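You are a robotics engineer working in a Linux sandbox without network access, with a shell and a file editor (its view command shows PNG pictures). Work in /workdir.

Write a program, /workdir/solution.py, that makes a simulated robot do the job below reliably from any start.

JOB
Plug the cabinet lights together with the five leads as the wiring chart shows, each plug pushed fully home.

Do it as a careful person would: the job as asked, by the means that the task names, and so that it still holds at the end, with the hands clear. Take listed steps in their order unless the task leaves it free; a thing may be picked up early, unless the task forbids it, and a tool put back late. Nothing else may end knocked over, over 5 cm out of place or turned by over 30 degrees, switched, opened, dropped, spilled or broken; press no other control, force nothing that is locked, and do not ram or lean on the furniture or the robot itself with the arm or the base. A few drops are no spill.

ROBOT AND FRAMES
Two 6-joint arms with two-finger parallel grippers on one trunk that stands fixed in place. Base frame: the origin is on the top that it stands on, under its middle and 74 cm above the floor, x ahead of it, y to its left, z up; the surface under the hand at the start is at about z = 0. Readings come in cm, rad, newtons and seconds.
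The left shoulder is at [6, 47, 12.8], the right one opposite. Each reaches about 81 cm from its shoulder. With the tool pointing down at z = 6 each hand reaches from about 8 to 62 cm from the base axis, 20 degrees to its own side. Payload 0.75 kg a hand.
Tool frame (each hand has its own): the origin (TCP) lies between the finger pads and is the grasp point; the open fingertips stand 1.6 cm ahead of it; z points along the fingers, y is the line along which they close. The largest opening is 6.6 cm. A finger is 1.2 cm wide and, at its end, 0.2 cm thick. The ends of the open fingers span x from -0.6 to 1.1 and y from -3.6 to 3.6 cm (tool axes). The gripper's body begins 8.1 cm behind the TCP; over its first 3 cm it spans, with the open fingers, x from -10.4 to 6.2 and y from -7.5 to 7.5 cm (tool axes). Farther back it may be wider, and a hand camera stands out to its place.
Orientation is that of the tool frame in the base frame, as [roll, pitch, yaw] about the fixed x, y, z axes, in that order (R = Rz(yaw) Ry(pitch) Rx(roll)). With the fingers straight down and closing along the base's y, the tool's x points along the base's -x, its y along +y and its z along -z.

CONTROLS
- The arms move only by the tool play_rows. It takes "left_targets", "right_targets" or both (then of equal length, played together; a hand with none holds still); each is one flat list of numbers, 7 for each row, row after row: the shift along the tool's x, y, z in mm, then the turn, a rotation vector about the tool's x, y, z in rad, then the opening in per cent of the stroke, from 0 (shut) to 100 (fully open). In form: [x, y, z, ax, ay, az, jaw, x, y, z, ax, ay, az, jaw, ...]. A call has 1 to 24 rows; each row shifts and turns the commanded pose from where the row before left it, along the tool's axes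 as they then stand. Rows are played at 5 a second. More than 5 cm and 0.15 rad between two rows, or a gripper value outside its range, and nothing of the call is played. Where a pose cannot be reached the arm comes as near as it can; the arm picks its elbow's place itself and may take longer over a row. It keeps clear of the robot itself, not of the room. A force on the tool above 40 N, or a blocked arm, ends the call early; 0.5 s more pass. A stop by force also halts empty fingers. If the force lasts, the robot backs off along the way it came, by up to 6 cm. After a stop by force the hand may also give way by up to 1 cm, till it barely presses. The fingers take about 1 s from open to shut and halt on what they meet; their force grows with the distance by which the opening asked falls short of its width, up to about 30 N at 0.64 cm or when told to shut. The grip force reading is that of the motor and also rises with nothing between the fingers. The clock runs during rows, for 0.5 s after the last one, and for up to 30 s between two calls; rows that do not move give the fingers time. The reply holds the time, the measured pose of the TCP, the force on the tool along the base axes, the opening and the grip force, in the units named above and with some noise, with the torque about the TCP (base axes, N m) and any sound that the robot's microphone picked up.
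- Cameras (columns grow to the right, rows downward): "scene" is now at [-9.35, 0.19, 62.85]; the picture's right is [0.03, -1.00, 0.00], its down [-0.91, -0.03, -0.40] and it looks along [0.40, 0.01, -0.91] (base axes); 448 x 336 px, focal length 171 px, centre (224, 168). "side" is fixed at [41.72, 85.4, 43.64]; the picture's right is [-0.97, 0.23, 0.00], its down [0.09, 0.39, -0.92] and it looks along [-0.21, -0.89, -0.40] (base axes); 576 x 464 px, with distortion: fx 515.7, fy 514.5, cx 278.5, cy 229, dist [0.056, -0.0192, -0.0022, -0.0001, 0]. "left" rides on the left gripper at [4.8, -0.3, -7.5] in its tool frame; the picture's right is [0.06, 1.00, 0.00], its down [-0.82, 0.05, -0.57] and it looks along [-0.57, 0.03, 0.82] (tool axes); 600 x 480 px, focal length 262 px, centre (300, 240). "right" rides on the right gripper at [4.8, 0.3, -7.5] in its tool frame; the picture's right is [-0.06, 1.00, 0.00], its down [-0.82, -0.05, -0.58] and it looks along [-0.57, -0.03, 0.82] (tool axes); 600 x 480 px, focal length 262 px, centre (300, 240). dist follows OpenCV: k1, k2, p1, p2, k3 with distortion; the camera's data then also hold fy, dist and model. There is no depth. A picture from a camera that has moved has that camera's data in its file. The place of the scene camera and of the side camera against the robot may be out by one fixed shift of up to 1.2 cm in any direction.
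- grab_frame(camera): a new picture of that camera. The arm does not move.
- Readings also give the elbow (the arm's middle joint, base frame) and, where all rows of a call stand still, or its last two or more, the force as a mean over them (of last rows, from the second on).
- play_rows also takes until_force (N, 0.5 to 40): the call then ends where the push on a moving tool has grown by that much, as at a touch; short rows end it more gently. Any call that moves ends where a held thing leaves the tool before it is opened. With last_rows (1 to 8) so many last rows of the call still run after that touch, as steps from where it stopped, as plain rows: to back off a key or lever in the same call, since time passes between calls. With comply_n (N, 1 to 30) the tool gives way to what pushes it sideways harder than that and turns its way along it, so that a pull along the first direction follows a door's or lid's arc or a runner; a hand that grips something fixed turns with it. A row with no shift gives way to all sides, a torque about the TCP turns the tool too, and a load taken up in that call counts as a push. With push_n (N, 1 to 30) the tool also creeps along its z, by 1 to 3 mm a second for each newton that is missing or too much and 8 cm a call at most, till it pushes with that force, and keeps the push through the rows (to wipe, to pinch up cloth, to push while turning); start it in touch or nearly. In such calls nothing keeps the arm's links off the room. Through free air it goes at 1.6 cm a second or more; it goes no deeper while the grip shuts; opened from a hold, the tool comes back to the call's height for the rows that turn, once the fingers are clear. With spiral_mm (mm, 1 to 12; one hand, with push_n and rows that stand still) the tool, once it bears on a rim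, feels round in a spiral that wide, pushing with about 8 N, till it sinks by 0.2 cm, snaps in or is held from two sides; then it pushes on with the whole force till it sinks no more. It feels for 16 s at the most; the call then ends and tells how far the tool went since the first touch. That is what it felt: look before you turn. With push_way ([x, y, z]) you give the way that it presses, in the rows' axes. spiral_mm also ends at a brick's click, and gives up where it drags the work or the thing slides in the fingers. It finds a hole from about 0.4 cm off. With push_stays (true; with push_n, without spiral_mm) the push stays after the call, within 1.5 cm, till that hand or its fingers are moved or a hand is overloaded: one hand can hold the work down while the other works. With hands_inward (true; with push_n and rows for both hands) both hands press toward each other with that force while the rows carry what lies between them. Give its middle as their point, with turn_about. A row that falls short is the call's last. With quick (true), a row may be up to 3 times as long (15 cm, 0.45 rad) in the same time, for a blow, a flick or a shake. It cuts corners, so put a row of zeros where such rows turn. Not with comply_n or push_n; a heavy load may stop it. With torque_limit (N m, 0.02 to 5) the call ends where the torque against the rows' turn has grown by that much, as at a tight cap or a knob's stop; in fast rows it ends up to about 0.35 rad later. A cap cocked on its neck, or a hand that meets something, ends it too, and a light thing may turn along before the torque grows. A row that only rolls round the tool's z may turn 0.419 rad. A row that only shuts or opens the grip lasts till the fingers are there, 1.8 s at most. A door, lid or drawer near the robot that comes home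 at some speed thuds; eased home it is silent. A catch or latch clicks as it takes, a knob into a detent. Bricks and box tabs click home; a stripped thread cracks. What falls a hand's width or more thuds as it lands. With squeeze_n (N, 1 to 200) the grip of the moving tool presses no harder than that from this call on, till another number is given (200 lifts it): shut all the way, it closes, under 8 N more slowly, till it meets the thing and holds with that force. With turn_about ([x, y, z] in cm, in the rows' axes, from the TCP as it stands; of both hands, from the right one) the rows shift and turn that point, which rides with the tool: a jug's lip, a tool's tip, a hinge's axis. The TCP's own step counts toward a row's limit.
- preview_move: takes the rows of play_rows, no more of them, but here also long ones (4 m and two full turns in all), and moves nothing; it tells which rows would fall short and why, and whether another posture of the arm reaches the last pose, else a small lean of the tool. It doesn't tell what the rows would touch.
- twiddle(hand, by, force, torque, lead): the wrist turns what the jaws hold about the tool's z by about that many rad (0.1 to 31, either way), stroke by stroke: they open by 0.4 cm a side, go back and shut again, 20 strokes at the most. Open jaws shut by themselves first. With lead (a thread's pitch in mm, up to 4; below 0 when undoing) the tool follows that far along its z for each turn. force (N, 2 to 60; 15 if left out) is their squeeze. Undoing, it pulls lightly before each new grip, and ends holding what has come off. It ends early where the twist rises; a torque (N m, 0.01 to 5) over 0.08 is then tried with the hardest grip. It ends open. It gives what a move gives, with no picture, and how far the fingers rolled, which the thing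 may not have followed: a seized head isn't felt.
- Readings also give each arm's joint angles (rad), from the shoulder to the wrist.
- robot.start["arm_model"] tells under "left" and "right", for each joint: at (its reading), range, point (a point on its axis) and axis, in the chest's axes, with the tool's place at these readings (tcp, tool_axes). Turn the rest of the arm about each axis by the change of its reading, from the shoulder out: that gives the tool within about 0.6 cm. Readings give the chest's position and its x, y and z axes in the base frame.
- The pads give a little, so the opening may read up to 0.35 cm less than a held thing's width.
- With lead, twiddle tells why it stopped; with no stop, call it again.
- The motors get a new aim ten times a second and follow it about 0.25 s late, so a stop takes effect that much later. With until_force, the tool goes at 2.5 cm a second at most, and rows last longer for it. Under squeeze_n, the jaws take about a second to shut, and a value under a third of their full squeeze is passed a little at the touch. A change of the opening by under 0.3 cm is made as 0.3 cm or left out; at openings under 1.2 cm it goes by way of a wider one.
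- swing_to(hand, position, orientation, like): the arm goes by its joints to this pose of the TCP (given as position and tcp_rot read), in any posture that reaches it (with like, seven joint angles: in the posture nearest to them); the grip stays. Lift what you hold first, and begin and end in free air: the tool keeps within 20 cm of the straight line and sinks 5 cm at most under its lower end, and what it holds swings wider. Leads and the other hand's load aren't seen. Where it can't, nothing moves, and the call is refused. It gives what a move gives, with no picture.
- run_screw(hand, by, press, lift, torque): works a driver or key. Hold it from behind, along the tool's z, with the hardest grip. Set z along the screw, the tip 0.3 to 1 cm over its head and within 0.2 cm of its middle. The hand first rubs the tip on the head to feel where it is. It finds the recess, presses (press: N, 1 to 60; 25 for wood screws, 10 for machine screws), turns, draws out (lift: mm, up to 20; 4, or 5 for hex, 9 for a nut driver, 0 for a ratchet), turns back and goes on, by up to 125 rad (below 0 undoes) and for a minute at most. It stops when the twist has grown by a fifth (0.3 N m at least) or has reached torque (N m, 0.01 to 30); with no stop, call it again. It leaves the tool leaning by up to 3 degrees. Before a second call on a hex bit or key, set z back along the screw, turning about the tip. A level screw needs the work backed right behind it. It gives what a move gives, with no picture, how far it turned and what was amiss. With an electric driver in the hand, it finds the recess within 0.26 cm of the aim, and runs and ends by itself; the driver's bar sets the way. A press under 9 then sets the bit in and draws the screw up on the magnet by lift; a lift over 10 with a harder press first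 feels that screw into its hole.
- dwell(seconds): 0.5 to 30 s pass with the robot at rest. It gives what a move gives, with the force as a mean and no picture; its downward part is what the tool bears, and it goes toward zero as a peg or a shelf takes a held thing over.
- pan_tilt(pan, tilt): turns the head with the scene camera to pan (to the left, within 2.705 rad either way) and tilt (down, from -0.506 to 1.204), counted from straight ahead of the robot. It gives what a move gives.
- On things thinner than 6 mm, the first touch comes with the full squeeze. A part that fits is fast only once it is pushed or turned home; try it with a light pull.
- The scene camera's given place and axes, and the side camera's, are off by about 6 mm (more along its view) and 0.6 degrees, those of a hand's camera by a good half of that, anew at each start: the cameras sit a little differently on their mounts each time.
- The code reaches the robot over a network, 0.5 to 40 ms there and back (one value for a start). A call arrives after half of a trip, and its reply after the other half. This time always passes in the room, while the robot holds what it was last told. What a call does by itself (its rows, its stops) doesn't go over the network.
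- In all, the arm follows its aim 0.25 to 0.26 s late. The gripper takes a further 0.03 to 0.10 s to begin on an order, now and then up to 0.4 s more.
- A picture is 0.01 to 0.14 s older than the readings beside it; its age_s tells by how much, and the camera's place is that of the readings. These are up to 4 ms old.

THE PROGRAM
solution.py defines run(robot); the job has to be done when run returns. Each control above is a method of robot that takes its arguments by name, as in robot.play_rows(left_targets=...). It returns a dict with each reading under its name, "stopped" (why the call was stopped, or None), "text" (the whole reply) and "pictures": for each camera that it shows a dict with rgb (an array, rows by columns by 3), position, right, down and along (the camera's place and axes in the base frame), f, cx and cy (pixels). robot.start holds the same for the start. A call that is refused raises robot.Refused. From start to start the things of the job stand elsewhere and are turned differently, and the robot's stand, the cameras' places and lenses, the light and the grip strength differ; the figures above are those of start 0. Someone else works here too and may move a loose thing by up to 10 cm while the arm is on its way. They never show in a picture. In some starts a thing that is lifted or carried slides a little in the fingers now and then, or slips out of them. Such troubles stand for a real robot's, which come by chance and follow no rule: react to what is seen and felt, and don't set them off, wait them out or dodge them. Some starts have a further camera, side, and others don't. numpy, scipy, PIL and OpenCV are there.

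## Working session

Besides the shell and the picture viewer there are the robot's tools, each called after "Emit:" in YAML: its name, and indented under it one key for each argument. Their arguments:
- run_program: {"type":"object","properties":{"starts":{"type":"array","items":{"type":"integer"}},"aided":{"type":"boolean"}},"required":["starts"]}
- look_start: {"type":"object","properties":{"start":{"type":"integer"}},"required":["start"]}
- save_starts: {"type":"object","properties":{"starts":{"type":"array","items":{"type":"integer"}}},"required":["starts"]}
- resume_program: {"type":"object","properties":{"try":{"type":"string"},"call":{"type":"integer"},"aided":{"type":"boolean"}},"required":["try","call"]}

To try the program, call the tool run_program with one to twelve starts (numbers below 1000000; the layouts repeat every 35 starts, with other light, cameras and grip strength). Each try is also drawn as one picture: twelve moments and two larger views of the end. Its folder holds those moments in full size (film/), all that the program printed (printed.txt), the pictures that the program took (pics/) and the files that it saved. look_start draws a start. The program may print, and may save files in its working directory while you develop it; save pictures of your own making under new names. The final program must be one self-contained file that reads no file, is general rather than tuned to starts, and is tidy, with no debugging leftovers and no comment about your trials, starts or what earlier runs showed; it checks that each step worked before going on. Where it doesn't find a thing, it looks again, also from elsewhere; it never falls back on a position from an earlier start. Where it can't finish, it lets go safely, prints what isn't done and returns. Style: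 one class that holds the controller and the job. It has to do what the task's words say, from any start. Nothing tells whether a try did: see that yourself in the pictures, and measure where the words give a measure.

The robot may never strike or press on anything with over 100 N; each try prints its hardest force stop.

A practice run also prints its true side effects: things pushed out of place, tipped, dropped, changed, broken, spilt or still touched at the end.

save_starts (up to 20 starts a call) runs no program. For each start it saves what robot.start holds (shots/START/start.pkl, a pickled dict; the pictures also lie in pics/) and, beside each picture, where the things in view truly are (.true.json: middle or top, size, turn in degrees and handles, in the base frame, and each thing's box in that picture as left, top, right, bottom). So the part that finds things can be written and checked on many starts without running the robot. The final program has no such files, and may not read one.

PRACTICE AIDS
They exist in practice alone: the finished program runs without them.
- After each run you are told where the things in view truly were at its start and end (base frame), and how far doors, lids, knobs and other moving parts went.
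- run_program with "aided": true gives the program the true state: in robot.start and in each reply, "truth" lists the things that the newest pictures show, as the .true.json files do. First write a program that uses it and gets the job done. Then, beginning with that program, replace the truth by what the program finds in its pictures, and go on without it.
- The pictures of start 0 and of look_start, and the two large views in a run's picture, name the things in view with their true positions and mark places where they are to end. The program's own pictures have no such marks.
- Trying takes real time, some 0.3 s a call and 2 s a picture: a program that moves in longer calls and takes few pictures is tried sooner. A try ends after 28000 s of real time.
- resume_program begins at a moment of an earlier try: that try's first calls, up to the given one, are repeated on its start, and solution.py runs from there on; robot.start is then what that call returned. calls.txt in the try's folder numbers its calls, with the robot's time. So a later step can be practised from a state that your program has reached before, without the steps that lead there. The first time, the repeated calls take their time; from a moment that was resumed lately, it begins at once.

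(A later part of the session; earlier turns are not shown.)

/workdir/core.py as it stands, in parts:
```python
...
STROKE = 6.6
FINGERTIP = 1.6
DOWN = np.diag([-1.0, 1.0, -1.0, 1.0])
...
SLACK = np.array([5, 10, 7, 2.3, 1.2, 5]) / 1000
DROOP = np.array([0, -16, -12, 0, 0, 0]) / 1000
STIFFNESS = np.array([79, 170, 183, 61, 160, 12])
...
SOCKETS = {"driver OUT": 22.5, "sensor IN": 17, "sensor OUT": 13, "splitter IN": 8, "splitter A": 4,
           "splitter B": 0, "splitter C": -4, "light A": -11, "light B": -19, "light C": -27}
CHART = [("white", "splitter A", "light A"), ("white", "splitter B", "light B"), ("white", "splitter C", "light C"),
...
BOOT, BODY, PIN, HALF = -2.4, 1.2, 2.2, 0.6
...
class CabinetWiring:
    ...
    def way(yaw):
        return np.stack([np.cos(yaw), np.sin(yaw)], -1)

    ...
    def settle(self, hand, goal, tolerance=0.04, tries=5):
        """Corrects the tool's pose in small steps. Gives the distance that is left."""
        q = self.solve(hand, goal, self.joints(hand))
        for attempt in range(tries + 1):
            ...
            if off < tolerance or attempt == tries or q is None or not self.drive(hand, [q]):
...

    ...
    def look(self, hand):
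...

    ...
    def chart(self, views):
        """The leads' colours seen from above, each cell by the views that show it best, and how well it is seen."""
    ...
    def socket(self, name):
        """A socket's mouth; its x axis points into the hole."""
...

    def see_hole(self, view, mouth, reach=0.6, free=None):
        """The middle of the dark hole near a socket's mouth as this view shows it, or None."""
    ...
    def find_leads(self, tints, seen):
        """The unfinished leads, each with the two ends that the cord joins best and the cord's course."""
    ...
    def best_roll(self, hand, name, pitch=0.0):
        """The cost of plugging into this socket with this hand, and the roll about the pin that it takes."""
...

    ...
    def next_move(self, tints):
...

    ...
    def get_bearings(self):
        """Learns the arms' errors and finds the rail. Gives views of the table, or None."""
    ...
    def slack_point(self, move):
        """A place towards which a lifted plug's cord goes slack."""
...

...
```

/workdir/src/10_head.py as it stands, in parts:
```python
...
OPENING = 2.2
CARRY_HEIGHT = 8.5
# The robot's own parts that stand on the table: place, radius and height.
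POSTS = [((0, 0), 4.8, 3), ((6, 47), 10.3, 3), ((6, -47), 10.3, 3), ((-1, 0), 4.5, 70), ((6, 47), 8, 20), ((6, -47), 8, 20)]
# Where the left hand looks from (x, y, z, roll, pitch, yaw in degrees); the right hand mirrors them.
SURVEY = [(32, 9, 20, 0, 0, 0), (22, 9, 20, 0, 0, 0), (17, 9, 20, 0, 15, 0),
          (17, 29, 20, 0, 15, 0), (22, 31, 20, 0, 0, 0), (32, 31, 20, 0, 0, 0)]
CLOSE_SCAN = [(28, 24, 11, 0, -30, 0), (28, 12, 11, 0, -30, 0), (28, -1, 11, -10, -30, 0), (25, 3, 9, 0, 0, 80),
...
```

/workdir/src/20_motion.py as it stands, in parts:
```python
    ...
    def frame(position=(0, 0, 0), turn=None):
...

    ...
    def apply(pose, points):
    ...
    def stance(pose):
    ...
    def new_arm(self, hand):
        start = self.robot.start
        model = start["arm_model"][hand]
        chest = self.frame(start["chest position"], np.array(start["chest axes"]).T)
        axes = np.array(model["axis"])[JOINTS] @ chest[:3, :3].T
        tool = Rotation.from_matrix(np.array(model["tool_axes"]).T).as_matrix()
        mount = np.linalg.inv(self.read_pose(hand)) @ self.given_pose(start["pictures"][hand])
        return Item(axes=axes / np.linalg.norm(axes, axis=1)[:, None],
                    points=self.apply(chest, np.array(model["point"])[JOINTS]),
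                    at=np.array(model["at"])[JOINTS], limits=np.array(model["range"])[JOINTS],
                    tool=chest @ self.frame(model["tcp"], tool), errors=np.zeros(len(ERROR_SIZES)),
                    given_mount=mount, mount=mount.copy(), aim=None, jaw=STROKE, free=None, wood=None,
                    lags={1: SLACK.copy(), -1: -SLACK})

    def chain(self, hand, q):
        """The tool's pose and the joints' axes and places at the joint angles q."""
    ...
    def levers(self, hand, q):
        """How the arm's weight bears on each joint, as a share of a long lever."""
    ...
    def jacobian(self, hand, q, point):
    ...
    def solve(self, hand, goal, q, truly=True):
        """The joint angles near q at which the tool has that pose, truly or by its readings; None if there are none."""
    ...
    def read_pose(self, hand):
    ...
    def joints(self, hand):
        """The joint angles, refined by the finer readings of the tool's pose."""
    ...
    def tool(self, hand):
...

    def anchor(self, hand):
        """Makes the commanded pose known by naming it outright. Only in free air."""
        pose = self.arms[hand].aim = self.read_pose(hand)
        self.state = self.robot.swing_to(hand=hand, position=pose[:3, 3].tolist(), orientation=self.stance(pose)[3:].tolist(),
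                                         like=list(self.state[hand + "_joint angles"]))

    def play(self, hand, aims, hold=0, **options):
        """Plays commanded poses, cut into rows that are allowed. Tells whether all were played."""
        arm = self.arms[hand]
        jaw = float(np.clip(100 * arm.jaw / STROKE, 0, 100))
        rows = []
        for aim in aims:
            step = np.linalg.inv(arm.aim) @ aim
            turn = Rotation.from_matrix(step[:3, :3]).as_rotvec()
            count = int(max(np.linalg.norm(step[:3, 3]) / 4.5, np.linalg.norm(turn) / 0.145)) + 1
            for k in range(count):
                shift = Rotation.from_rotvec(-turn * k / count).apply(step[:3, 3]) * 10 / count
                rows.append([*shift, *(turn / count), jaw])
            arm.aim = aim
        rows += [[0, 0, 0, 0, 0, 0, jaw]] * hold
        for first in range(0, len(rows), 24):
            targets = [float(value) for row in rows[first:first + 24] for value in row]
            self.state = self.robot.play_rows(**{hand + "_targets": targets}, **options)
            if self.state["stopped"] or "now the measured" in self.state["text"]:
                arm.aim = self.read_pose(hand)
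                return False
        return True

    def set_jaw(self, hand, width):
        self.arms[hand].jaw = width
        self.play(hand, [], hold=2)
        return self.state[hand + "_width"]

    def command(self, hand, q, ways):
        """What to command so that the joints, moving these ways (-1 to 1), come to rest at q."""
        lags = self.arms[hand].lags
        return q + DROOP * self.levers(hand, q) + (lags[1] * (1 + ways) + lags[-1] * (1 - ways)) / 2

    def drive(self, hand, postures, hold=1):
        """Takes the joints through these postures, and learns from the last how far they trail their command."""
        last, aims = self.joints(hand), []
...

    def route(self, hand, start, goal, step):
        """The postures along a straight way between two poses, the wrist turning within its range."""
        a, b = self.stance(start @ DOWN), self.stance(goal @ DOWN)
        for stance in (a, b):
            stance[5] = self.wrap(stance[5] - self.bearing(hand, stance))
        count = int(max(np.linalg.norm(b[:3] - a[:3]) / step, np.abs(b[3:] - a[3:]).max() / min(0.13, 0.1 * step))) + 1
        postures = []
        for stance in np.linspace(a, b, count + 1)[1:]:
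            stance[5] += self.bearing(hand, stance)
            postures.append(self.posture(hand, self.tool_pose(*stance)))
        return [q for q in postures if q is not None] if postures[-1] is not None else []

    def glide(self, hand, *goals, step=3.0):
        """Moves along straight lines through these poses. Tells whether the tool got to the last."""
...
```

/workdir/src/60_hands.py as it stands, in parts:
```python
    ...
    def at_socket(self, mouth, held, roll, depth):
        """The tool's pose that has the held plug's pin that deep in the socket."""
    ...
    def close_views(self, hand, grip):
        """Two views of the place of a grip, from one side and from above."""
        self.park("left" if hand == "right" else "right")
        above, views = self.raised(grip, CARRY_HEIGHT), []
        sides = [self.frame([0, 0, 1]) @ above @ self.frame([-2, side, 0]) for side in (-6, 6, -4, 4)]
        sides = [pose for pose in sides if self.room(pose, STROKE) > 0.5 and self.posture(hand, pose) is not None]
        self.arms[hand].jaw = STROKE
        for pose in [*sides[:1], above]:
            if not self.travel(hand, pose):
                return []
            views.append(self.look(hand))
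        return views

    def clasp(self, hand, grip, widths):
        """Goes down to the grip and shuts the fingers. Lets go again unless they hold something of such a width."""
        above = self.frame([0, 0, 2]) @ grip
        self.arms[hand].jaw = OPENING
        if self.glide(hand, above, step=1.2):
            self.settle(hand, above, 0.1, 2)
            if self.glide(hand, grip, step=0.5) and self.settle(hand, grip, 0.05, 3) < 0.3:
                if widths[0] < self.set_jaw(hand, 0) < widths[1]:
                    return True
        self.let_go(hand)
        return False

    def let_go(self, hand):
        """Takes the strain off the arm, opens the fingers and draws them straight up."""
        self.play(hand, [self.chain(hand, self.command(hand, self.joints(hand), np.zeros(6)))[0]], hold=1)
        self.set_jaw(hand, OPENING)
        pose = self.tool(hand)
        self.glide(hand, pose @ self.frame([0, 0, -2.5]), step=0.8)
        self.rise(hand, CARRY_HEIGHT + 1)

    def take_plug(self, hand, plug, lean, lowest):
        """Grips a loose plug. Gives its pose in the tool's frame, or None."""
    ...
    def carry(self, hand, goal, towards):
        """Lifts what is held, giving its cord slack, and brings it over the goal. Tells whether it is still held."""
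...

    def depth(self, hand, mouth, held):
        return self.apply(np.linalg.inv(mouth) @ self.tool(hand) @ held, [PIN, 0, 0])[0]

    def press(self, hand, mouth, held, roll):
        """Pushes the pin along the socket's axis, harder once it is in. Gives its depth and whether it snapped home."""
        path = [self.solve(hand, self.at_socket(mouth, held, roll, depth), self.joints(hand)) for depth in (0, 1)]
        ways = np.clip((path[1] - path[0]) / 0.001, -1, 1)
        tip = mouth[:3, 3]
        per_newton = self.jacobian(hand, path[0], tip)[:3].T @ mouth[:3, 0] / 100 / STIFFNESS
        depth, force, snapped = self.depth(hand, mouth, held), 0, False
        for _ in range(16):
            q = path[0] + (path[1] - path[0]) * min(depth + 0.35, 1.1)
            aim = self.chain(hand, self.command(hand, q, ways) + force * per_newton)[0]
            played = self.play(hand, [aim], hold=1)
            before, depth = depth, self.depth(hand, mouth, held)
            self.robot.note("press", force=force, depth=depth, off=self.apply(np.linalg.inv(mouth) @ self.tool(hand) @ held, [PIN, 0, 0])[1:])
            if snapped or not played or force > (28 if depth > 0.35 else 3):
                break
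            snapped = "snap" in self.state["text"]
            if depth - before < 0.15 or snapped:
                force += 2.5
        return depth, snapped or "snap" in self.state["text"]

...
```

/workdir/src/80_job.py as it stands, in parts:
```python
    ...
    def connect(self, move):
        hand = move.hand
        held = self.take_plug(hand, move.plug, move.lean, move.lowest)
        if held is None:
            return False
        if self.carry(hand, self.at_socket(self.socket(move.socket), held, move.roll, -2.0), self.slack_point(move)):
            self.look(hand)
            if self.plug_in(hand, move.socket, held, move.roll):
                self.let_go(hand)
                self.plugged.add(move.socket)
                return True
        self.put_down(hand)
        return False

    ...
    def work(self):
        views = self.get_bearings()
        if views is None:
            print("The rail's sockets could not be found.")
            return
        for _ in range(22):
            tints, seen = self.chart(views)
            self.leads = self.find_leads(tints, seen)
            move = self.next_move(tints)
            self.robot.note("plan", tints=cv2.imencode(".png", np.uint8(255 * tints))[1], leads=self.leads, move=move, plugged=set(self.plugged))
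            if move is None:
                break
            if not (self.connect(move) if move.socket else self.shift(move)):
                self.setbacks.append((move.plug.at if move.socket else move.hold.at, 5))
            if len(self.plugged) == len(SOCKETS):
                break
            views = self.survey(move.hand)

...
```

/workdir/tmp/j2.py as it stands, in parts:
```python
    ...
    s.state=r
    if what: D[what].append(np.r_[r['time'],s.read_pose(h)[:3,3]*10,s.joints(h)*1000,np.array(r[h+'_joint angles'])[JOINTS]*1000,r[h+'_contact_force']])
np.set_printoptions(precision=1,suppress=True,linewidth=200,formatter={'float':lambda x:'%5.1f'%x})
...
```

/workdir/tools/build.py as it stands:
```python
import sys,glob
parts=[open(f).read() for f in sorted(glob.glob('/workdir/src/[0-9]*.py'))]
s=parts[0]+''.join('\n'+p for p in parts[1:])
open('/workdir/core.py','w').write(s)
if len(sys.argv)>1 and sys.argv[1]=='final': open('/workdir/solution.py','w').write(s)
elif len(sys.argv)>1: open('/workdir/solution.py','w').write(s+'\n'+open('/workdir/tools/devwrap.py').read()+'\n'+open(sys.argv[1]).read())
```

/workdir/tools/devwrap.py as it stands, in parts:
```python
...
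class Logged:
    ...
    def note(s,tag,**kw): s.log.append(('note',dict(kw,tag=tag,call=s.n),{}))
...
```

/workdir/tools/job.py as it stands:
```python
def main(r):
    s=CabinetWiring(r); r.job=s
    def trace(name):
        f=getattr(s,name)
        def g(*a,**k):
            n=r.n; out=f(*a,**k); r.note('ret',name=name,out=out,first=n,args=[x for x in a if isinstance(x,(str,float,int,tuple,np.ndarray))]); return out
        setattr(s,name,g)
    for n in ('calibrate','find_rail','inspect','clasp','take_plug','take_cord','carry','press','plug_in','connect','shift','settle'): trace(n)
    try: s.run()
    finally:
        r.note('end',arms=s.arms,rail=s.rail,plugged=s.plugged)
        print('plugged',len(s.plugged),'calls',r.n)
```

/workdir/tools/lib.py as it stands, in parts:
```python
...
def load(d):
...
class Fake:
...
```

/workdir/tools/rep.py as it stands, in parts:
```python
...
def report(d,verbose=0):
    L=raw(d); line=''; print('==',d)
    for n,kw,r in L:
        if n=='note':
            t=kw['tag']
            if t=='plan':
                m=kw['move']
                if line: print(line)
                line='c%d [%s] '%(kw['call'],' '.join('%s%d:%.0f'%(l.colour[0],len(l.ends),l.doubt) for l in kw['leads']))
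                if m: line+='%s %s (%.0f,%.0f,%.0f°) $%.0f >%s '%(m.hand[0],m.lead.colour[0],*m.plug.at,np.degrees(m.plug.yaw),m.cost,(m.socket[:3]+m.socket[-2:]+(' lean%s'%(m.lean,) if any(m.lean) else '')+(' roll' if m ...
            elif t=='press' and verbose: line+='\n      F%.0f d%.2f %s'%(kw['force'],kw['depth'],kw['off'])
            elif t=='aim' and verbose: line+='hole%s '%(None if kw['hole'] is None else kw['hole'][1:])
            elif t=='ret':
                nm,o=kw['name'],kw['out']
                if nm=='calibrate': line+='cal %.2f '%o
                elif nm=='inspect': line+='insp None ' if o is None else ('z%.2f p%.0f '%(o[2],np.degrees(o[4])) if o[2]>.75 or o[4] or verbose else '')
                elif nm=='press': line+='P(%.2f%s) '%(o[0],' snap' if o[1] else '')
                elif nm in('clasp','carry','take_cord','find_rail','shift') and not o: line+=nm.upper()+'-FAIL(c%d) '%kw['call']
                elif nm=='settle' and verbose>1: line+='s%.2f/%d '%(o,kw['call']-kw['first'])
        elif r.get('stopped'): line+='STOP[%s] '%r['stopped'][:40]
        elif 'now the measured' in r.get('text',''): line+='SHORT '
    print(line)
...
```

```bash
cd /workdir && python3 - <<'E'
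import re
p='src/20_motion.py'; s=open(p).read()
a=s.index('    def anchor(self, hand):'); b=s.index('    def route(self')
new='''    def anchor(self, hand):
        """Makes the commanded pose known by naming it outright. Only in free air."""
        pose, self.arms[hand].command = self.read_pose(hand), self.joints(hand)
        self.state = self.robot.swing_to(hand=hand, position=pose[:3, 3].tolist(), orientation=self.stance(pose)[3:].tolist(),
                                         like=list(self.state[hand + "_joint angles"]))

    def play(self, hand, commands, hold=0, **options):
        """Plays commanded joint angles as rows of the allowed size. Tells whether all were played."""
        arm = self.arms[hand]
        jaw = float(np.clip(100 * arm.jaw / STROKE, 0, 100))
        rows = []
        for command in commands:
            step = np.linalg.inv(self.chain(hand, arm.command)[0]) @ self.chain(hand, command)[0]
            turn = Rotation.from_matrix(step[:3, :3]).as_rotvec()
            count = int(max(np.linalg.norm(step[:3, 3]) / 4.5, np.linalg.norm(turn) / 0.145)) + 1
            for k in range(count):
                shift = Rotation.from_rotvec(-turn * k / count).apply(step[:3, 3]) * 10 / count
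                rows.append([*shift, *(turn / count), jaw])
            arm.command = command
        rows += [[0, 0, 0, 0, 0, 0, jaw]] * hold
        for first in range(0, len(rows), 24):
            targets = [float(value) for row in rows[first:first + 24] for value in row]
            self.state = self.robot.play_rows(**{hand + "_targets": targets}, **options)
            if self.state["stopped"] or "now the measured" in self.state["text"]:
                arm.command = self.joints(hand)
                return False
        return True

    def set_jaw(self, hand, width):
        self.arms[hand].jaw = width
        self.play(hand, [], hold=2)
        return self.state[hand + "_width"]

    def command(self, hand, q, ways):
        """What to command so that the joints, moving these ways (-1 to 1), come to rest at q."""
        return q + DROOP * self.levers(hand, q) + self.arms[hand].bias + SLACK * ways

    def drive(self, hand, postures, hold=1):
        """Takes the joints through these postures, and learns a little of how they stand to their command."""
        last = before = self.joints(hand)
        commands = []
        for q in postures:
            ways = np.clip((q - last) / 0.001, -1, 1)
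            commands.append(self.command(hand, q, ways))
            last = q
        if not self.play(hand, commands, hold):
            return False
        moved = (np.abs(ways) == 1) & (np.abs(last - before) > 0.02)
        self.arms[hand].bias += 0.25 * moved * np.clip(last - self.joints(hand), -0.006, 0.006)
        return True

    def edge_on(self, hand, shift, force=np.zeros(3)):
        """Shifts the tool on the way it was going, so that the joints keep trailing by as much, and adds to its push."""
        q, pose = self.joints(hand), self.tool(hand)
        give = self.jacobian(hand, q, self.apply(pose, [0, 0, FINGERTIP]))[:3].T @ force / 100 / STIFFNESS
        return self.play(hand, [self.arms[hand].command + self.solve(hand, self.frame(shift) @ pose, q) - q + give])

'''
s=s[:a]+new+s[b:]
s=s.replace('aim=None, jaw=STROKE, free=None, wood=None,\n                    lags={1: SLACK.copy(), -1: -SLACK})','command=None, bias=np.zeros(6), jaw=STROKE, free=None, wood=None)')
open(p,'w').write(s)
p='src/60_hands.py'; s=open(p).read()
s=s.replace('self.play(hand, [self.chain(hand, self.command(hand, self.joints(hand), np.zeros(6)))[0]], hold=1)','self.play(hand, [self.command(hand, self.joints(hand), np.zeros(6))], hold=1)')
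open(p,'w').write(s)
E
cat > tools/exp2.py <<'E'
def main(r):
    s=CabinetWiring(r); r.job=s
    views=s.get_bearings()
    tints,seen=s.chart(views); s.leads=s.find_leads(tints,seen); mv=s.next_move(tints)
    h=mv.hand; held=s.take_plug(h,mv.plug,mv.lean,mv.lowest); s.look(h)
    s.carry(h,s.at_socket(s.socket(mv.socket),held,mv.roll,-2.6),s.slack_point(mv))
    r.note('state',arms=s.arms,rail=s.rail,held=held,hand=h,move=mv)
    def tip(m): return s.apply(np.linalg.inv(m)@s.tool(h)@held,[PIN,0,0])
    offs=[(0,0)]*2+[(.1,0),(-.1,0),(0,.1),(0,-.1),(.2,0),(-.2,0),(0,.2),(0,-.2)]
    for name in [mv.socket,'splitter C']:
        roll=s.best_roll(h,name)[1]
        for off in offs:
            m0=s.socket(name); m=m0@s.frame([0,*off])
            s.glide(h,*[s.at_socket(m,held,roll,d) for d in (-2.6,-1.5)],step=0.8)
            if off==(0,0):
                v=s.look(h); hole=s.see_hole(v,m0,0.4,np.ones(v.rgb.shape[:2]))
            else: hole=None
            path=[tip(m)]
            for d,g in ((-1.0,1),(-0.6,.7),(-0.3,.6),(0,.6),(0.3,.5)):
                t=path[-1]; s.edge_on(h,m[:3,:3]@[d-t[0],-g*t[1],-g*t[2]]); path.append(tip(m))
            for k in range(3):
                t=path[-1]; s.edge_on(h,m[:3,:3]@[0.05,-.5*t[1],-.5*t[2]],2.5*m[:3,0]); path.append(tip(m))
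            r.note('trial',name=name,off=off,path=np.array(path),F=s.state[h+'_contact_force'],hole=None if hole is None else s.apply(np.linalg.inv(m0),hole),snap='snap' in s.state['text'])
            s.look(h)
            if 'snap' in s.state['text']: return
            s.glide(h,s.frame(-1.5*m[:3,0])@s.tool(h),step=0.5)
E
python3 tools/build.py tools/exp2.py
```

```text
(no output)
```

Emit:
run_program:
  starts: [1,5,14]
  aided: true

```text
start 1: the program ran to its end; ended at 291 s after 296 calls; force stops 0; side effects: ul c lead q is still touched; picture: runs/014_start1/film.png
truly, at the start (base frame, cm): red lead middle [14.1, 17.0, 0.3]; red plug middle [15.3, 30.1, 0.6], turned -84.0 degrees; red plug middle [13.0, 4.0, 0.6], turned -92.0 degrees; yellow lead middle [21.9, -22.1, 0.5]; yellow plug middle [17.6, -9.8, 0.9], turned -26.0 degrees; yellow plug middle [25.9, -34.6, 0.6], turned -130.0 degrees; white lead middle [18.2, -10.1, 0.2]; white plug middle [22.2, 9.6, 0.6], turned -95.0 degrees; white plug middle [14.1, -29.7, 0.6], turned -102.0 degrees; white lead middle [25.7, 23.2, 0.2]; white plug middle [23.4, 43.1, 0.6], turned -81.0 degrees; white plug middle [27.9, 3.2, 0.6], turned -88.0 degrees; white lead middle [29.7, 0.9, 0.2]; white plug middle [30.0, 21.0, 0.6], turned -88.0 degrees; white plug middle [29.4, -19.2, 0.6], turned -93.0 degrees; wiring chart middle [59.6, 4.6, 13.3], turned -84.0 degrees
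truly, at the end (base frame, cm): red lead middle [14.1, 17.0, 0.3]; red plug middle [15.3, 30.1, 0.6], turned -84.0 degrees; red plug middle [13.0, 4.0, 0.6], turned -92.0 degrees; yellow lead middle [21.9, -22.1, 0.5]; yellow plug middle [17.6, -9.8, 0.9], turned -26.0 degrees; yellow plug middle [25.9, -34.6, 0.6], turned -130.0 degrees; white lead middle [18.1, -10.0, 0.2]; white plug middle [22.2, 9.6, 0.6], turned 85.0 degrees; white plug middle [14.1, -29.7, 0.6], turned -106.0 degrees; white lead middle [25.7, 23.2, 0.2]; white plug middle [23.4, 43.1, 0.6], turned -80.0 degrees; white plug middle [27.9, 3.2, 0.6], turned -87.0 degrees; white lead middle [21.3, 1.9, 1.1]; white plug middle [29.2, 14.8, 0.6], turned -130.0 degrees; white plug middle [31.6, -3.3, 3.0], turned 9.0 degrees; wiring chart middle [59.6, 4.6, 13.3], turned -84.0 degrees
cpu 29

start 5: the program ran to its end; ended at 286 s after 295 calls; force stops 0; side effects: ul c lead q is still touched; picture: runs/014_start5/film.png
truly, at the start (base frame, cm): red lead middle [10.7, 8.1, 0.3]; red plug middle [12.2, 21.1, 0.6], turned -85.0 degrees; red plug middle [9.2, -4.9, 0.6], turned -94.0 degrees; yellow lead middle [21.6, -26.1, 0.3]; yellow plug middle [23.1, -13.1, 0.6], turned -95.0 degrees; yellow plug middle [20.4, -39.1, 0.6], turned -92.0 degrees; white lead middle [25.9, -16.5, 0.2]; white plug middle [26.2, 3.5, 0.6], turned -86.0 degrees; white plug middle [27.1, -36.6, 0.6], turned -92.0 degrees; white lead middle [24.6, 12.6, 0.2]; white plug middle [29.2, 32.2, 0.6], turned -102.0 degrees; white plug middle [19.9, -6.9, 0.6], turned -104.0 degrees; white lead middle [26.5, -2.5, 0.4]; white plug middle [26.2, 17.4, 1.0], turned 175.0 degrees; white plug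 middle [23.5, -22.2, 0.6], turned -103.0 degrees; wiring chart middle [52.6, -12.0, 13.3], turned -89.0 degrees
truly, at the end (base frame, cm): red lead middle [10.7, 8.1, 0.3]; red plug middle [12.2, 21.1, 0.6], turned -85.0 degrees; red plug middle [9.2, -4.9, 0.6], turned -94.0 degrees; yellow lead middle [21.6, -26.1, 0.3]; yellow plug middle [23.1, -13.1, 0.6], turned -90.0 degrees; yellow plug middle [20.4, -39.1, 0.6], turned -94.0 degrees; white lead middle [25.7, -16.5, 0.2]; white plug middle [24.4, 3.5, 0.6], turned 86.0 degrees; white plug middle [27.1, -36.6, 0.6], turned -91.0 degrees; white lead middle [24.6, 12.6, 0.2]; white plug middle [29.2, 32.2, 0.6], turned -101.0 degrees; white plug middle [19.9, -6.9, 0.6], turned -114.0 degrees; white lead middle [21.7, -6.0, 1.6]; white plug middle [26.1, 9.7, 0.6], turned -7.0 degrees; white plug middle [26.5, -8.4, 3.2], turned 172.0 degrees; wiring chart middle [52.6, -12.0, 13.3], turned -89.0 degrees
cpu 26

start 14: the program ran to its end; ended at 295 s after 298 calls; force stops 0; side effects: ul red lead p is still touched; picture: runs/014_start14/film.png
truly, at the start (base frame, cm): red lead middle [17.3, 10.8, 0.9]; red plug middle [18.9, 23.7, 0.6], turned -72.0 degrees; red plug middle [18.6, -2.0, 1.8], turned -101.0 degrees; yellow lead middle [18.3, -16.3, 0.3]; yellow plug middle [19.2, -3.2, 0.6], turned -23.0 degrees; yellow plug middle [17.7, -29.3, 0.6], turned -93.0 degrees; white lead middle [13.0, -12.7, 0.2]; white plug middle [17.4, 6.9, 0.6], turned 42.0 degrees; white plug middle [8.8, -32.3, 0.6], turned -106.0 degrees; white lead middle [28.7, 17.4, 0.2]; white plug middle [32.6, 37.1, 0.6], turned -98.0 degrees; white plug middle [24.8, -2.3, 0.6], turned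 -106.0 degrees; white lead middle [30.2, -0.1, 0.2]; white plug middle [31.6, 19.9, 0.6], turned -91.0 degrees; white plug middle [28.9, -20.1, 0.6], turned -97.0 degrees; wiring chart middle [62.0, -2.1, 13.3], turned -93.0 degrees
truly, at the end (base frame, cm): red lead middle [24.1, 3.1, 1.1]; red plug middle [31.3, -3.6, 3.0], turned -95.0 degrees; red plug middle [16.5, 2.7, 0.6], turned 148.0 degrees; yellow lead middle [18.3, -16.3, 0.3]; yellow plug middle [19.2, -3.2, 0.6], turned -82.0 degrees; yellow plug middle [17.7, -29.3, 0.6], turned -93.0 degrees; white lead middle [12.6, -12.6, 0.2]; white plug middle [17.0, 6.9, 0.6], turned 5.0 degrees; white plug middle [8.8, -32.3, 0.6], turned -108.0 degrees; white lead middle [28.7, 17.4, 0.2]; white plug middle [32.6, 37.1, 0.6], turned -98.0 degrees; white plug middle [24.8, -2.3, 0.6], turned -106.0 degrees; white lead middle [30.2, -0.1, 0.2]; white plug middle [31.6, 19.9, 0.6], turned -91.0 degrees; white plug middle [28.9, -20.1, 0.6], turned -97.0 degrees; wiring chart middle [62.0, -2.1, 13.3], turned -93.0 degrees
cpu 26
```

```bash
cd /workdir && cat > tmp/p2.py <<'E'
from lib import *
from core import *
np.set_printoptions(formatter={'float':lambda x:'%4.1f'%x})
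for d in sys.argv[1:]:
    L=pickle.load(open(d+'/log.pkl','rb')); s=CabinetWiring(Fake(L)); t=None; print(d)
    for n,kw,r in L:
        if 'left_position' in r: s.state=r
        if n=='note' and kw['tag']=='state': s.arms=kw['arms']; s.rail=kw['rail']; held=kw['held']; h=kw['hand']; print(h,s.stance(DOWN@held)*[1,1,1,57,57,57])
        if n=='note' and kw['tag']=='trial': t=kw
        if n=='grab_frame' and t:
            est=(s.tool(h)@held@s.frame([-.1,0,0]))[:3,3]
            P=min([x for x in r['truth'] if 'plug' in x['name']],key=lambda x:np.linalg.norm(x['centre']-est))
            p=10*t['path']
            print(t['name'][:3]+t['name'][-1],'%2.0f %2.0f'%tuple(10*np.array(t['off'])),'lat',p[0,1:],p[3,1:],p[4,1:],p[-1,1:],'d',p[4:,0],'t-e',10*(P['centre']-est),P['tilt'],'' if t['hole'] is None else 10*t['hole'][1:]); t=None
E
./py tmp/p2.py runs/014_start*
```

```text
runs/014_start1
right [-0.1  0.0 -1.1  0.0 -0.2  0.0]
ligB  0  0 lat [-1.0 -0.8] [-0.4 -0.3] [-0.3 -0.6] [-0.1 -0.6] d [-0.0  1.2  1.7  2.6  3.9] t-e [-4.6 -4.1 -0.3] 90 [-0.5 -0.8]
ligB  0  0 lat [-1.4 -0.8] [ 0.8 -0.1] [-0.5 -0.7] [-0.2 -0.8] d [-0.0  1.0  1.9  2.5  3.3] t-e [-4.0 -4.0 -0.1] 90 [-0.6 -1.1]
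ligB  1  0 lat [-1.1 -1.9] [ 0.6  0.4] [ 0.5 -0.3] [-0.9 -0.7] d [-0.8  1.4  2.4  3.0  3.4] t-e [-4.1 -4.3 -0.1] 90 
ligB -1  0 lat [ 0.0  0.1] [ 0.3  0.4] [ 0.4 -0.7] [ 0.9 -0.5] d [-0.4  0.6  1.7  2.3  3.2] t-e [-3.9 -3.9 -0.4] 90 
ligB  0  1 lat [-0.3 -1.1] [ 0.0  0.1] [ 0.3  0.1] [ 0.1 -0.3] d [-0.4  1.2  2.2  2.7  3.6] t-e [-4.3 -4.3 -0.5] 87 
ligB  0 -1 lat [-0.1  0.3] [ 0.1  1.0] [ 0.2  0.1] [ 0.1  0.4] d [-0.2  1.1  2.0  3.1  4.0] t-e [-3.7 -4.4 -0.3] 90 
ligB  2  0 lat [-0.3  0.1] [ 0.8  0.4] [ 0.0 -0.6] [-1.8 -0.7] d [-0.3 -0.1 -0.4  2.9  3.9] t-e [-4.5 -4.5 -0.2] 89 
ligB -2  0 lat [-0.5 -0.7] [-0.5  1.1] [-0.2  0.4] [ 1.5 -0.4] d [ 0.3  0.6  2.1  2.2  3.3] t-e [-4.0 -3.6 -0.4] 89 
ligB  0  2 lat [ 0.1 -0.1] [-0.0 -0.0] [-0.4  0.2] [-0.1 -1.1] d [-0.0  1.3  2.3  2.4  3.1] t-e [-3.8 -4.2  0.2] 86 
ligB  0 -2 lat [ 0.5  0.4] [-0.3 -0.8] [-0.3 -0.2] [ 1.7 -0.8] d [-0.3 -0.4 -0.5 -0.2 -0.2] t-e [-4.4 -3.7 -0.2] 86 
splC  0  0 lat [ 0.2  1.5] [ 0.1 -0.6] [ 0.2  0.2] [-0.1  0.5] d [-0.8  0.8  1.9  3.0  3.5] t-e [-0.8 -4.1 -0.3] 88 [-0.6 -0.7]
splC  0  0 lat [-0.4  1.2] [ 0.3 -0.8] [-0.9  0.4] [-0.0  0.4] d [-0.1  0.7  1.9  2.7  3.9] t-e [-1.2 -4.2 -0.1] 88 [-0.8 -0.7]
splC  1  0 lat [-0.8  1.5] [ 0.3  0.1] [ 0.3 -0.5] [-0.8  0.2] d [-0.5 -0.5 -0.5  2.7  3.2] t-e [-0.5 -4.4 -1.0] 89 
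splC -1  0 lat [-2.6  1.7] [-0.0 -0.6] [ 0.2  0.1] [ 0.9  0.2] d [-0.6  0.3  1.6  2.3  2.7] t-e [-1.0 -4.1  0.0] 89 
splC  0  1 lat [-1.5  0.9] [-0.3 -0.1] [-0.6 -0.2] [ 0.1 -0.1] d [-0.4  0.6  1.8  2.4  3.3] t-e [-1.6 -4.4 -0.7] 87 
splC  0 -1 lat [-3.0  0.8] [ 0.2  0.0] [ 0.5  0.5] [-0.1  1.3] d [-0.1  0.1  0.1  0.1  3.4] t-e [-0.7 -4.2 -0.9] 89 
splC  2  0 lat [-2.1  0.9] [-0.0  0.9] [ 0.0  0.3] [ 2.3 -0.5] d [-1.2 -1.1 -1.0 -0.9 -0.9] t-e [-1.4 -4.3 -0.4] 88 
splC -2  0 lat [-2.6  2.6] [-0.5 -0.6] [ 1.4  0.5] [ 1.8  0.2] d [-0.9  0.3  1.7  2.1  3.1] t-e [-1.4 -3.9 -0.9] 89 
splC  0  2 lat [-2.4  1.9] [ 0.8  0.0] [-0.7 -1.0] [ 0.1 -1.0] d [-1.2  0.4  1.7  2.6  2.7] t-e [-1.0 -4.3 -0.9] 87 
splC  0 -2 lat [-2.7  2.8] [ 0.7  0.3] [ 0.7 -0.4] [ 2.9 -1.4] d [-1.1 -1.1 -1.0 -0.9 -0.8] t-e [-1.4 -3.8 -0.4] 87 
runs/014_start14
left [-0.1  0.0 -1.2  0.0 -0.0  0.0]
driT  0  0 lat [ 1.1  0.6] [-0.4 -0.2] [-1.1 -0.2] [-0.0  0.4] d [-0.4  1.2  2.2  2.7  3.5] t-e [-6.5  2.5  0.2] 91 [ 0.4 -0.1]
driT  0  0 lat [-0.0  0.3] [-0.2  0.2] [-0.6 -0.4] [ 0.1  0.3] d [-0.7  1.5  2.2  2.7  3.5] t-e [-6.6  2.3  0.3] 91 [ 0.5 -0.1]
driT  1  0 lat [-0.2 -0.7] [-0.6  0.3] [-0.3  0.6] [-0.9  0.1] d [-0.1  1.5  2.3  2.8  3.2] t-e [-7.2  2.2  0.4] 91 
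driT -1  0 lat [ 0.7 -0.4] [-0.6  0.4] [-0.6  0.8] [ 0.8  0.3] d [ 0.4  1.5  2.2  3.0  3.6] t-e [-6.6  2.6  0.2] 91 
driT  0  1 lat [ 0.6 -0.4] [-0.9  0.6] [ 0.7 -0.3] [ 0.2 -0.5] d [-0.2  1.1  1.9  2.7  3.1] t-e [-7.2  2.1 -0.0] 90 
driT  0 -1 lat [ 0.3  0.3] [-0.2  0.3] [-0.6 -0.3] [-0.1  0.3] d [-0.2  0.8  1.0  2.6  3.1] t-e [-7.2  2.3  0.3] 93 
driT  2  0 lat [-0.1  0.1] [-0.3 -0.3] [ 0.3  0.3] [-1.6 -0.8] d [ 0.2  0.7  0.9  1.7  2.4] t-e [-6.5  2.8  0.3] 93 
driT -2  0 lat [-0.1  0.3] [ 0.4  0.2] [-0.8 -0.7] [ 2.2 -0.6] d [ 0.0  0.0  0.0  0.0  3.1] t-e [-7.1  2.1  0.0] 92 
driT  0  2 lat [ 0.2 -0.5] [-0.5  0.1] [ 0.7 -0.3] [ 0.2 -1.2] d [-0.4  1.5  1.6  2.7  2.9] t-e [-7.0  2.1 -0.4] 89 
driT  0 -2 lat [ 0.3  0.6] [-0.6 -0.8] [-0.0 -0.4] [-0.5 -0.5] d [-0.0 -0.1 -0.1 -0.0 -0.1] t-e [-6.9  2.7 -0.2] 89 
splC  0  0 lat [-0.6  0.2] [-0.7 -0.7] [ 0.6  0.2] [-0.3  0.0] d [-0.1  1.4  2.5  2.8  3.7] t-e [-5.4  2.7  0.6] 90 [ 0.4  0.3]
splC  0  0 lat [ 0.8  2.3] [-0.1 -0.0] [-0.1 -0.5] [-0.4 -0.0] d [-0.3  1.3  2.0  3.1  3.9] t-e [-5.7  2.8  0.6] 90 [ 0.2  0.2]
splC  1  0 lat [ 1.0  2.0] [-0.5  0.4] [-0.2  0.1] [-1.1 -0.0] d [ 0.6  0.8  1.8  2.8  3.3] t-e [-5.1  2.4  0.7] 90 
splC -1  0 lat [-0.7  2.0] [-0.3 -0.3] [-0.3  0.1] [ 0.2  0.1] d [ 0.8  1.2  1.6  2.7  3.7] t-e [-5.5  3.2  0.6] 90 
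splC  0  1 lat [-0.1  2.7] [ 1.0 -0.6] [-0.2  0.0] [-0.3 -1.0] d [-1.1  1.8  1.7  3.1  3.4] t-e [-5.1  2.7  0.6] 90 
splC  0 -1 lat [ 0.2  3.7] [-0.0  0.1] [ 0.0 -0.3] [-0.2  0.2] d [-0.3  1.3  1.9  2.8  3.7] t-e [-4.5  2.6  0.4] 92 
splC  2  0 lat [ 1.7  4.1] [-1.0  0.6] [ 0.1  0.1] [-1.9 -0.3] d [ 1.2  0.9  1.5  1.9  2.5] t-e [-5.3  3.2  0.9] 91 
splC -2  0 lat [-0.6  3.5] [ 0.1 -0.4] [-0.2  0.2] [-2.2  0.2] d [-0.1  0.4  0.4  0.4  0.4] t-e [-5.1  2.4  0.4] 91 
splC  0  2 lat [ 0.6  4.4] [-0.7  0.0] [ 0.1  0.2] [-0.1 -1.9] d [-0.2  0.9  0.9  3.0  3.1] t-e [-4.8  2.5  0.4] 89 
splC  0 -2 lat [-0.0  4.3] [ 0.4 -0.5] [ 0.0 -0.4] [-1.9 -0.5] d [ 0.4  0.6  0.6  0.5  0.5] t-e [-5.3  3.2  1.0] 89 
runs/014_start5
right [-0.1  0.0 -1.1  0.0  0.2  0.0]
ligB  0  0 lat [-0.9 -0.7] [ 0.2  0.1] [ 0.8 -0.5] [ 0.4 -0.3] d [-0.5  0.6  1.4  2.6  3.3] t-e [ 0.6  3.3 -0.6] 89 [ 0.1 -0.5]
ligB  0  0 lat [-0.1 -0.9] [ 0.0 -0.6] [ 0.2 -0.1] [ 0.5  0.0] d [-0.0  1.2  2.5  3.5  3.8] t-e [ 0.1  3.3 -0.9] 91 [ 0.2 -0.6]
ligB  1  0 lat [-0.4 -1.1] [-0.3  0.0] [ 0.2 -0.4] [-0.5  0.2] d [-0.5  1.1  1.8  2.7  3.7] t-e [ 0.2  3.2 -1.0] 91 
ligB -1  0 lat [ 0.3 -2.2] [ 0.2  0.9] [ 1.2 -0.1] [ 1.1  0.2] d [-0.2  1.0  1.9  2.5  3.5] t-e [ 0.4  3.8 -0.9] 91 
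ligB  0  1 lat [-0.0 -0.8] [ 0.0 -0.2] [-0.8  0.4] [ 0.2 -0.3] d [-0.5  0.9  1.4  2.2  3.2] t-e [ 0.7  3.5 -1.5] 89 
ligB  0 -1 lat [-0.2 -1.1] [-0.1  0.0] [ 0.3  1.1] [ 0.1  1.1] d [-0.5  1.2  2.5  3.3  4.0] t-e [-0.1  3.7 -0.8] 90 
ligB  2  0 lat [ 0.1 -1.6] [ 0.0  0.6] [ 0.1  0.2] [-1.3  0.1] d [ 0.0  0.8  0.9  3.1  3.7] t-e [ 0.2  3.1 -1.0] 90 
ligB -2  0 lat [-0.2 -1.4] [-0.1 -0.0] [ 0.1  0.3] [ 2.3  0.2] d [-1.1  1.0  1.6  2.9  3.4] t-e [ 0.5  2.7 -0.9] 91 
ligB  0  2 lat [ 0.8 -1.2] [ 0.3  0.4] [-0.3 -0.1] [ 0.4 -0.0] d [ 0.4  1.3  2.3  2.6  3.4] t-e [ 0.5  3.4 -0.8] 86 
ligB  0 -2 lat [-0.3 -1.2] [ 0.5  0.5] [ 0.2  0.1] [ 0.6 -0.6] d [-0.1 -0.2 -0.2 -0.1 -0.1] t-e [ 0.0  3.2 -1.4] 85 
splC  0  0 lat [-0.4  1.0] [ 0.0 -0.4] [ 0.4  0.1] [ 0.3  0.8] d [ 0.1  0.7  0.8  0.8  3.2] t-e [-0.6  3.4 -1.4] 91 [ 0.1 -0.2]
splC  0  0 lat [ 0.2  0.3] [ 0.4 -0.3] [ 0.2  0.7] [ 0.0  0.5] d [-0.5  0.5  2.1  2.4  3.7] t-e [-1.1  3.7 -1.2] 90 [ 0.1 -0.1]
splC  1  0 lat [ 0.1  0.3] [ 0.0  0.7] [-0.3  0.3] [-0.8  0.5] d [-0.5  1.1  1.7  2.5  3.4] t-e [-0.7  3.4 -1.2] 91 
splC -1  0 lat [-0.3  0.7] [-0.3 -0.3] [ 0.6 -0.1] [ 1.5  0.7] d [-1.1  0.5  1.4  2.1  2.8] t-e [-0.2  3.2 -1.4] 91 
splC  0  1 lat [-0.4  1.0] [-0.1 -0.8] [ 0.4 -0.5] [ 0.1 -0.4] d [ 0.0  0.5  1.6  2.6  3.1] t-e [-0.4  3.7 -1.3] 91 
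splC  0 -1 lat [-0.4  1.4] [ 0.0  0.3] [ 0.1 -0.3] [ 0.1 -0.2] d [-0.4  0.4  2.0  2.5  3.1] t-e [-0.4  3.5 -1.5] 95 
splC  2  0 lat [-0.7  1.6] [-0.7  1.0] [ 0.1 -0.6] [-1.9 -1.4] d [ 0.3  0.3  0.5  2.2  3.1] t-e [-0.5  3.4 -1.3] 95 
splC -2  0 lat [-0.2  2.2] [ 0.2 -0.8] [ 0.4 -0.4] [ 1.8 -0.9] d [-0.1  0.3  0.8  1.6  2.3] t-e [-0.6  4.0 -1.8] 94 
splC  0  2 lat [ 0.6  0.6] [-0.3  0.1] [ 0.9  0.1] [ 0.8 -1.0] d [-0.3 -0.3  0.5  0.5  0.6] t-e [-1.0  3.0 -1.8] 94 
splC  0 -2 lat [-0.2  0.8] [-0.2 -0.3] [ 0.4  0.3] [ 0.1  0.6] d [-0.3  0.6  2.0  2.5  2.5] t-e [-0.8  3.6 -1.3] 96 
```

```bash
cd /workdir && python3 - <<'E'
p='src/60_hands.py'; s=open(p).read()
a=s.index('    def depth(self')
new='''    def pin(self, hand, mouth, held):
        """Where the held pin's tip is, seen from a socket's mouth."""
        return self.apply(np.linalg.inv(mouth) @ self.tool(hand) @ held, [PIN, 0, 0])

    def relax(self, hand):
        """Takes the strain off the arm."""
        self.play(hand, [self.command(hand, self.joints(hand), np.zeros(6))], hold=1)

    def press(self, hand, mouth, held):
        """Steers the pin up to the socket and pushes for as long as it gives way. Tells whether it went home."""
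        for depth, gain in RUN_UP:
            x, y, z = self.pin(hand, mouth, held)
            self.edge_on(hand, mouth[:3, :3] @ [depth - x, -gain * y, -gain * z])
        depths, snapped = [], False
        for force in np.arange(0, 30, PUSH_STEP):
            x, y, z = self.pin(hand, mouth, held)
            depths.append(x)
            self.robot.note("press", force=force, depth=x, off=np.array([y, z]))
            if force >= 10 and x < 0.5 and x - depths[-4] < 0.05:
                break
            played = self.edge_on(hand, mouth[:3, :3] @ [0.05, -0.3 * y, -0.3 * z], PUSH_STEP * mouth[:3, 0])
            if snapped or not played:
                break
            snapped = "snap" in self.state["text"]
        snapped = snapped or "snap" in self.state["text"]
        self.relax(hand)
        return snapped

    def plug_in(self, hand, name, held, roll):
        """Brings the held plug home in the socket, trying round about where it misses."""
        mouth = self.socket(name)
        for aside in RETRIES:
            aim = mouth @ self.frame([0, *aside])
            if not self.glide(hand, *[self.at_socket(aim, held, roll, depth) for depth in (-2.6, -1.5)], step=0.8):
                return False
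            view = self.look(hand)
            hole = self.see_hole(view, mouth, 0.4, np.ones(view.rgb.shape[:2]))
            self.robot.note("aim", hole=None if hole is None else self.apply(np.linalg.inv(mouth), hole), held=held, mouth=mouth)
            if hole is not None:
                aim = self.frame(0.6 * (hole - mouth[:3, 3])) @ aim
            home = self.press(hand, aim, held)
            self.look(hand)
            if home:
                return True
            self.glide(hand, self.frame(-1.5 * mouth[:3, 0]) @ self.tool(hand), step=0.5)
        return False
'''
s=s[:a]+new
s=s.replace('''        """Takes the strain off the arm, opens the fingers and draws them straight up."""
        self.play(hand, [self.command(hand, self.joints(hand), np.zeros(6))], hold=1)
''','''        """Opens the fingers and draws them straight up."""
''')
s=s.replace('self.settle(hand, above, 0.1, 2)','self.settle(hand, above, 0.15, 1)').replace('self.settle(hand, grip, 0.05, 3) < 0.3','self.settle(hand, grip, 0.1, 3) < 0.35')
open(p,'w').write(s)
p='src/10_head.py'; s=open(p).read()
s=s.replace('CARRY_HEIGHT = 8.5\n','''CARRY_HEIGHT = 8.5
# A pin's way into its socket: depths (cm), each with the share of the sideways error that is put right on the way there.
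RUN_UP = [(-1.0, 1.0), (-0.6, 0.7), (-0.3, 0.6), (0, 0.6), (0.3, 0.5)]
PUSH_STEP = 2.5
RETRIES = [(0, 0), (0, 0), (0, 0.2), (0, -0.2), (0.2, 0), (-0.2, 0)]
''')
open(p,'w').write(s)
p='src/80_job.py'; s=open(p).read()
s=s.replace('''            return False
        if self.carry(hand, self.at_socket(self.socket(move.socket), held, move.roll, -2.0)''','''            return False
        self.look(hand)
        self.robot.note("held", held=held)
        if self.carry(hand, self.at_socket(self.socket(move.socket), held, move.roll, -2.6)''')
s=s.replace('''            self.look(hand)
            if self.plug_in''','''            if self.plug_in''')
s=s.replace('plugged=set(self.plugged))','plugged=set(self.plugged), arms=pickle.dumps(self.arms), rail=self.rail, setbacks=list(self.setbacks))')
s=s.replace('range(22)','range(16)')
open(p,'w').write(s)
p='tools/rep.py'; s=open(p).read()
s=s.replace("""elif t=='press' and verbose: line+='\\n      F%.0f d%.2f %s'%(kw['force'],kw['depth'],kw['off'])""","""elif t=='press': pr.append(kw)""")
s=s.replace("""elif nm=='press': line+='P(%.2f%s) '%(o[0],' snap' if o[1] else '')""","""elif nm=='press':
                    line+='P(%.0fN %.2f%s) '%(pr[-1]['force'],pr[-1]['depth'],'' if o else ' MISS')+(' '.join('%.2f'%q['depth'] for q in pr)+' %s '%pr[0]['off'] if verbose else ''); pr=[]""")
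s=s.replace("line=''; print('==',d)","line=''; pr=[]; print('==',d)")
open(p,'w').write(s)
E
python3 tools/build.py tools/job.py
```

```text
(no output)
```

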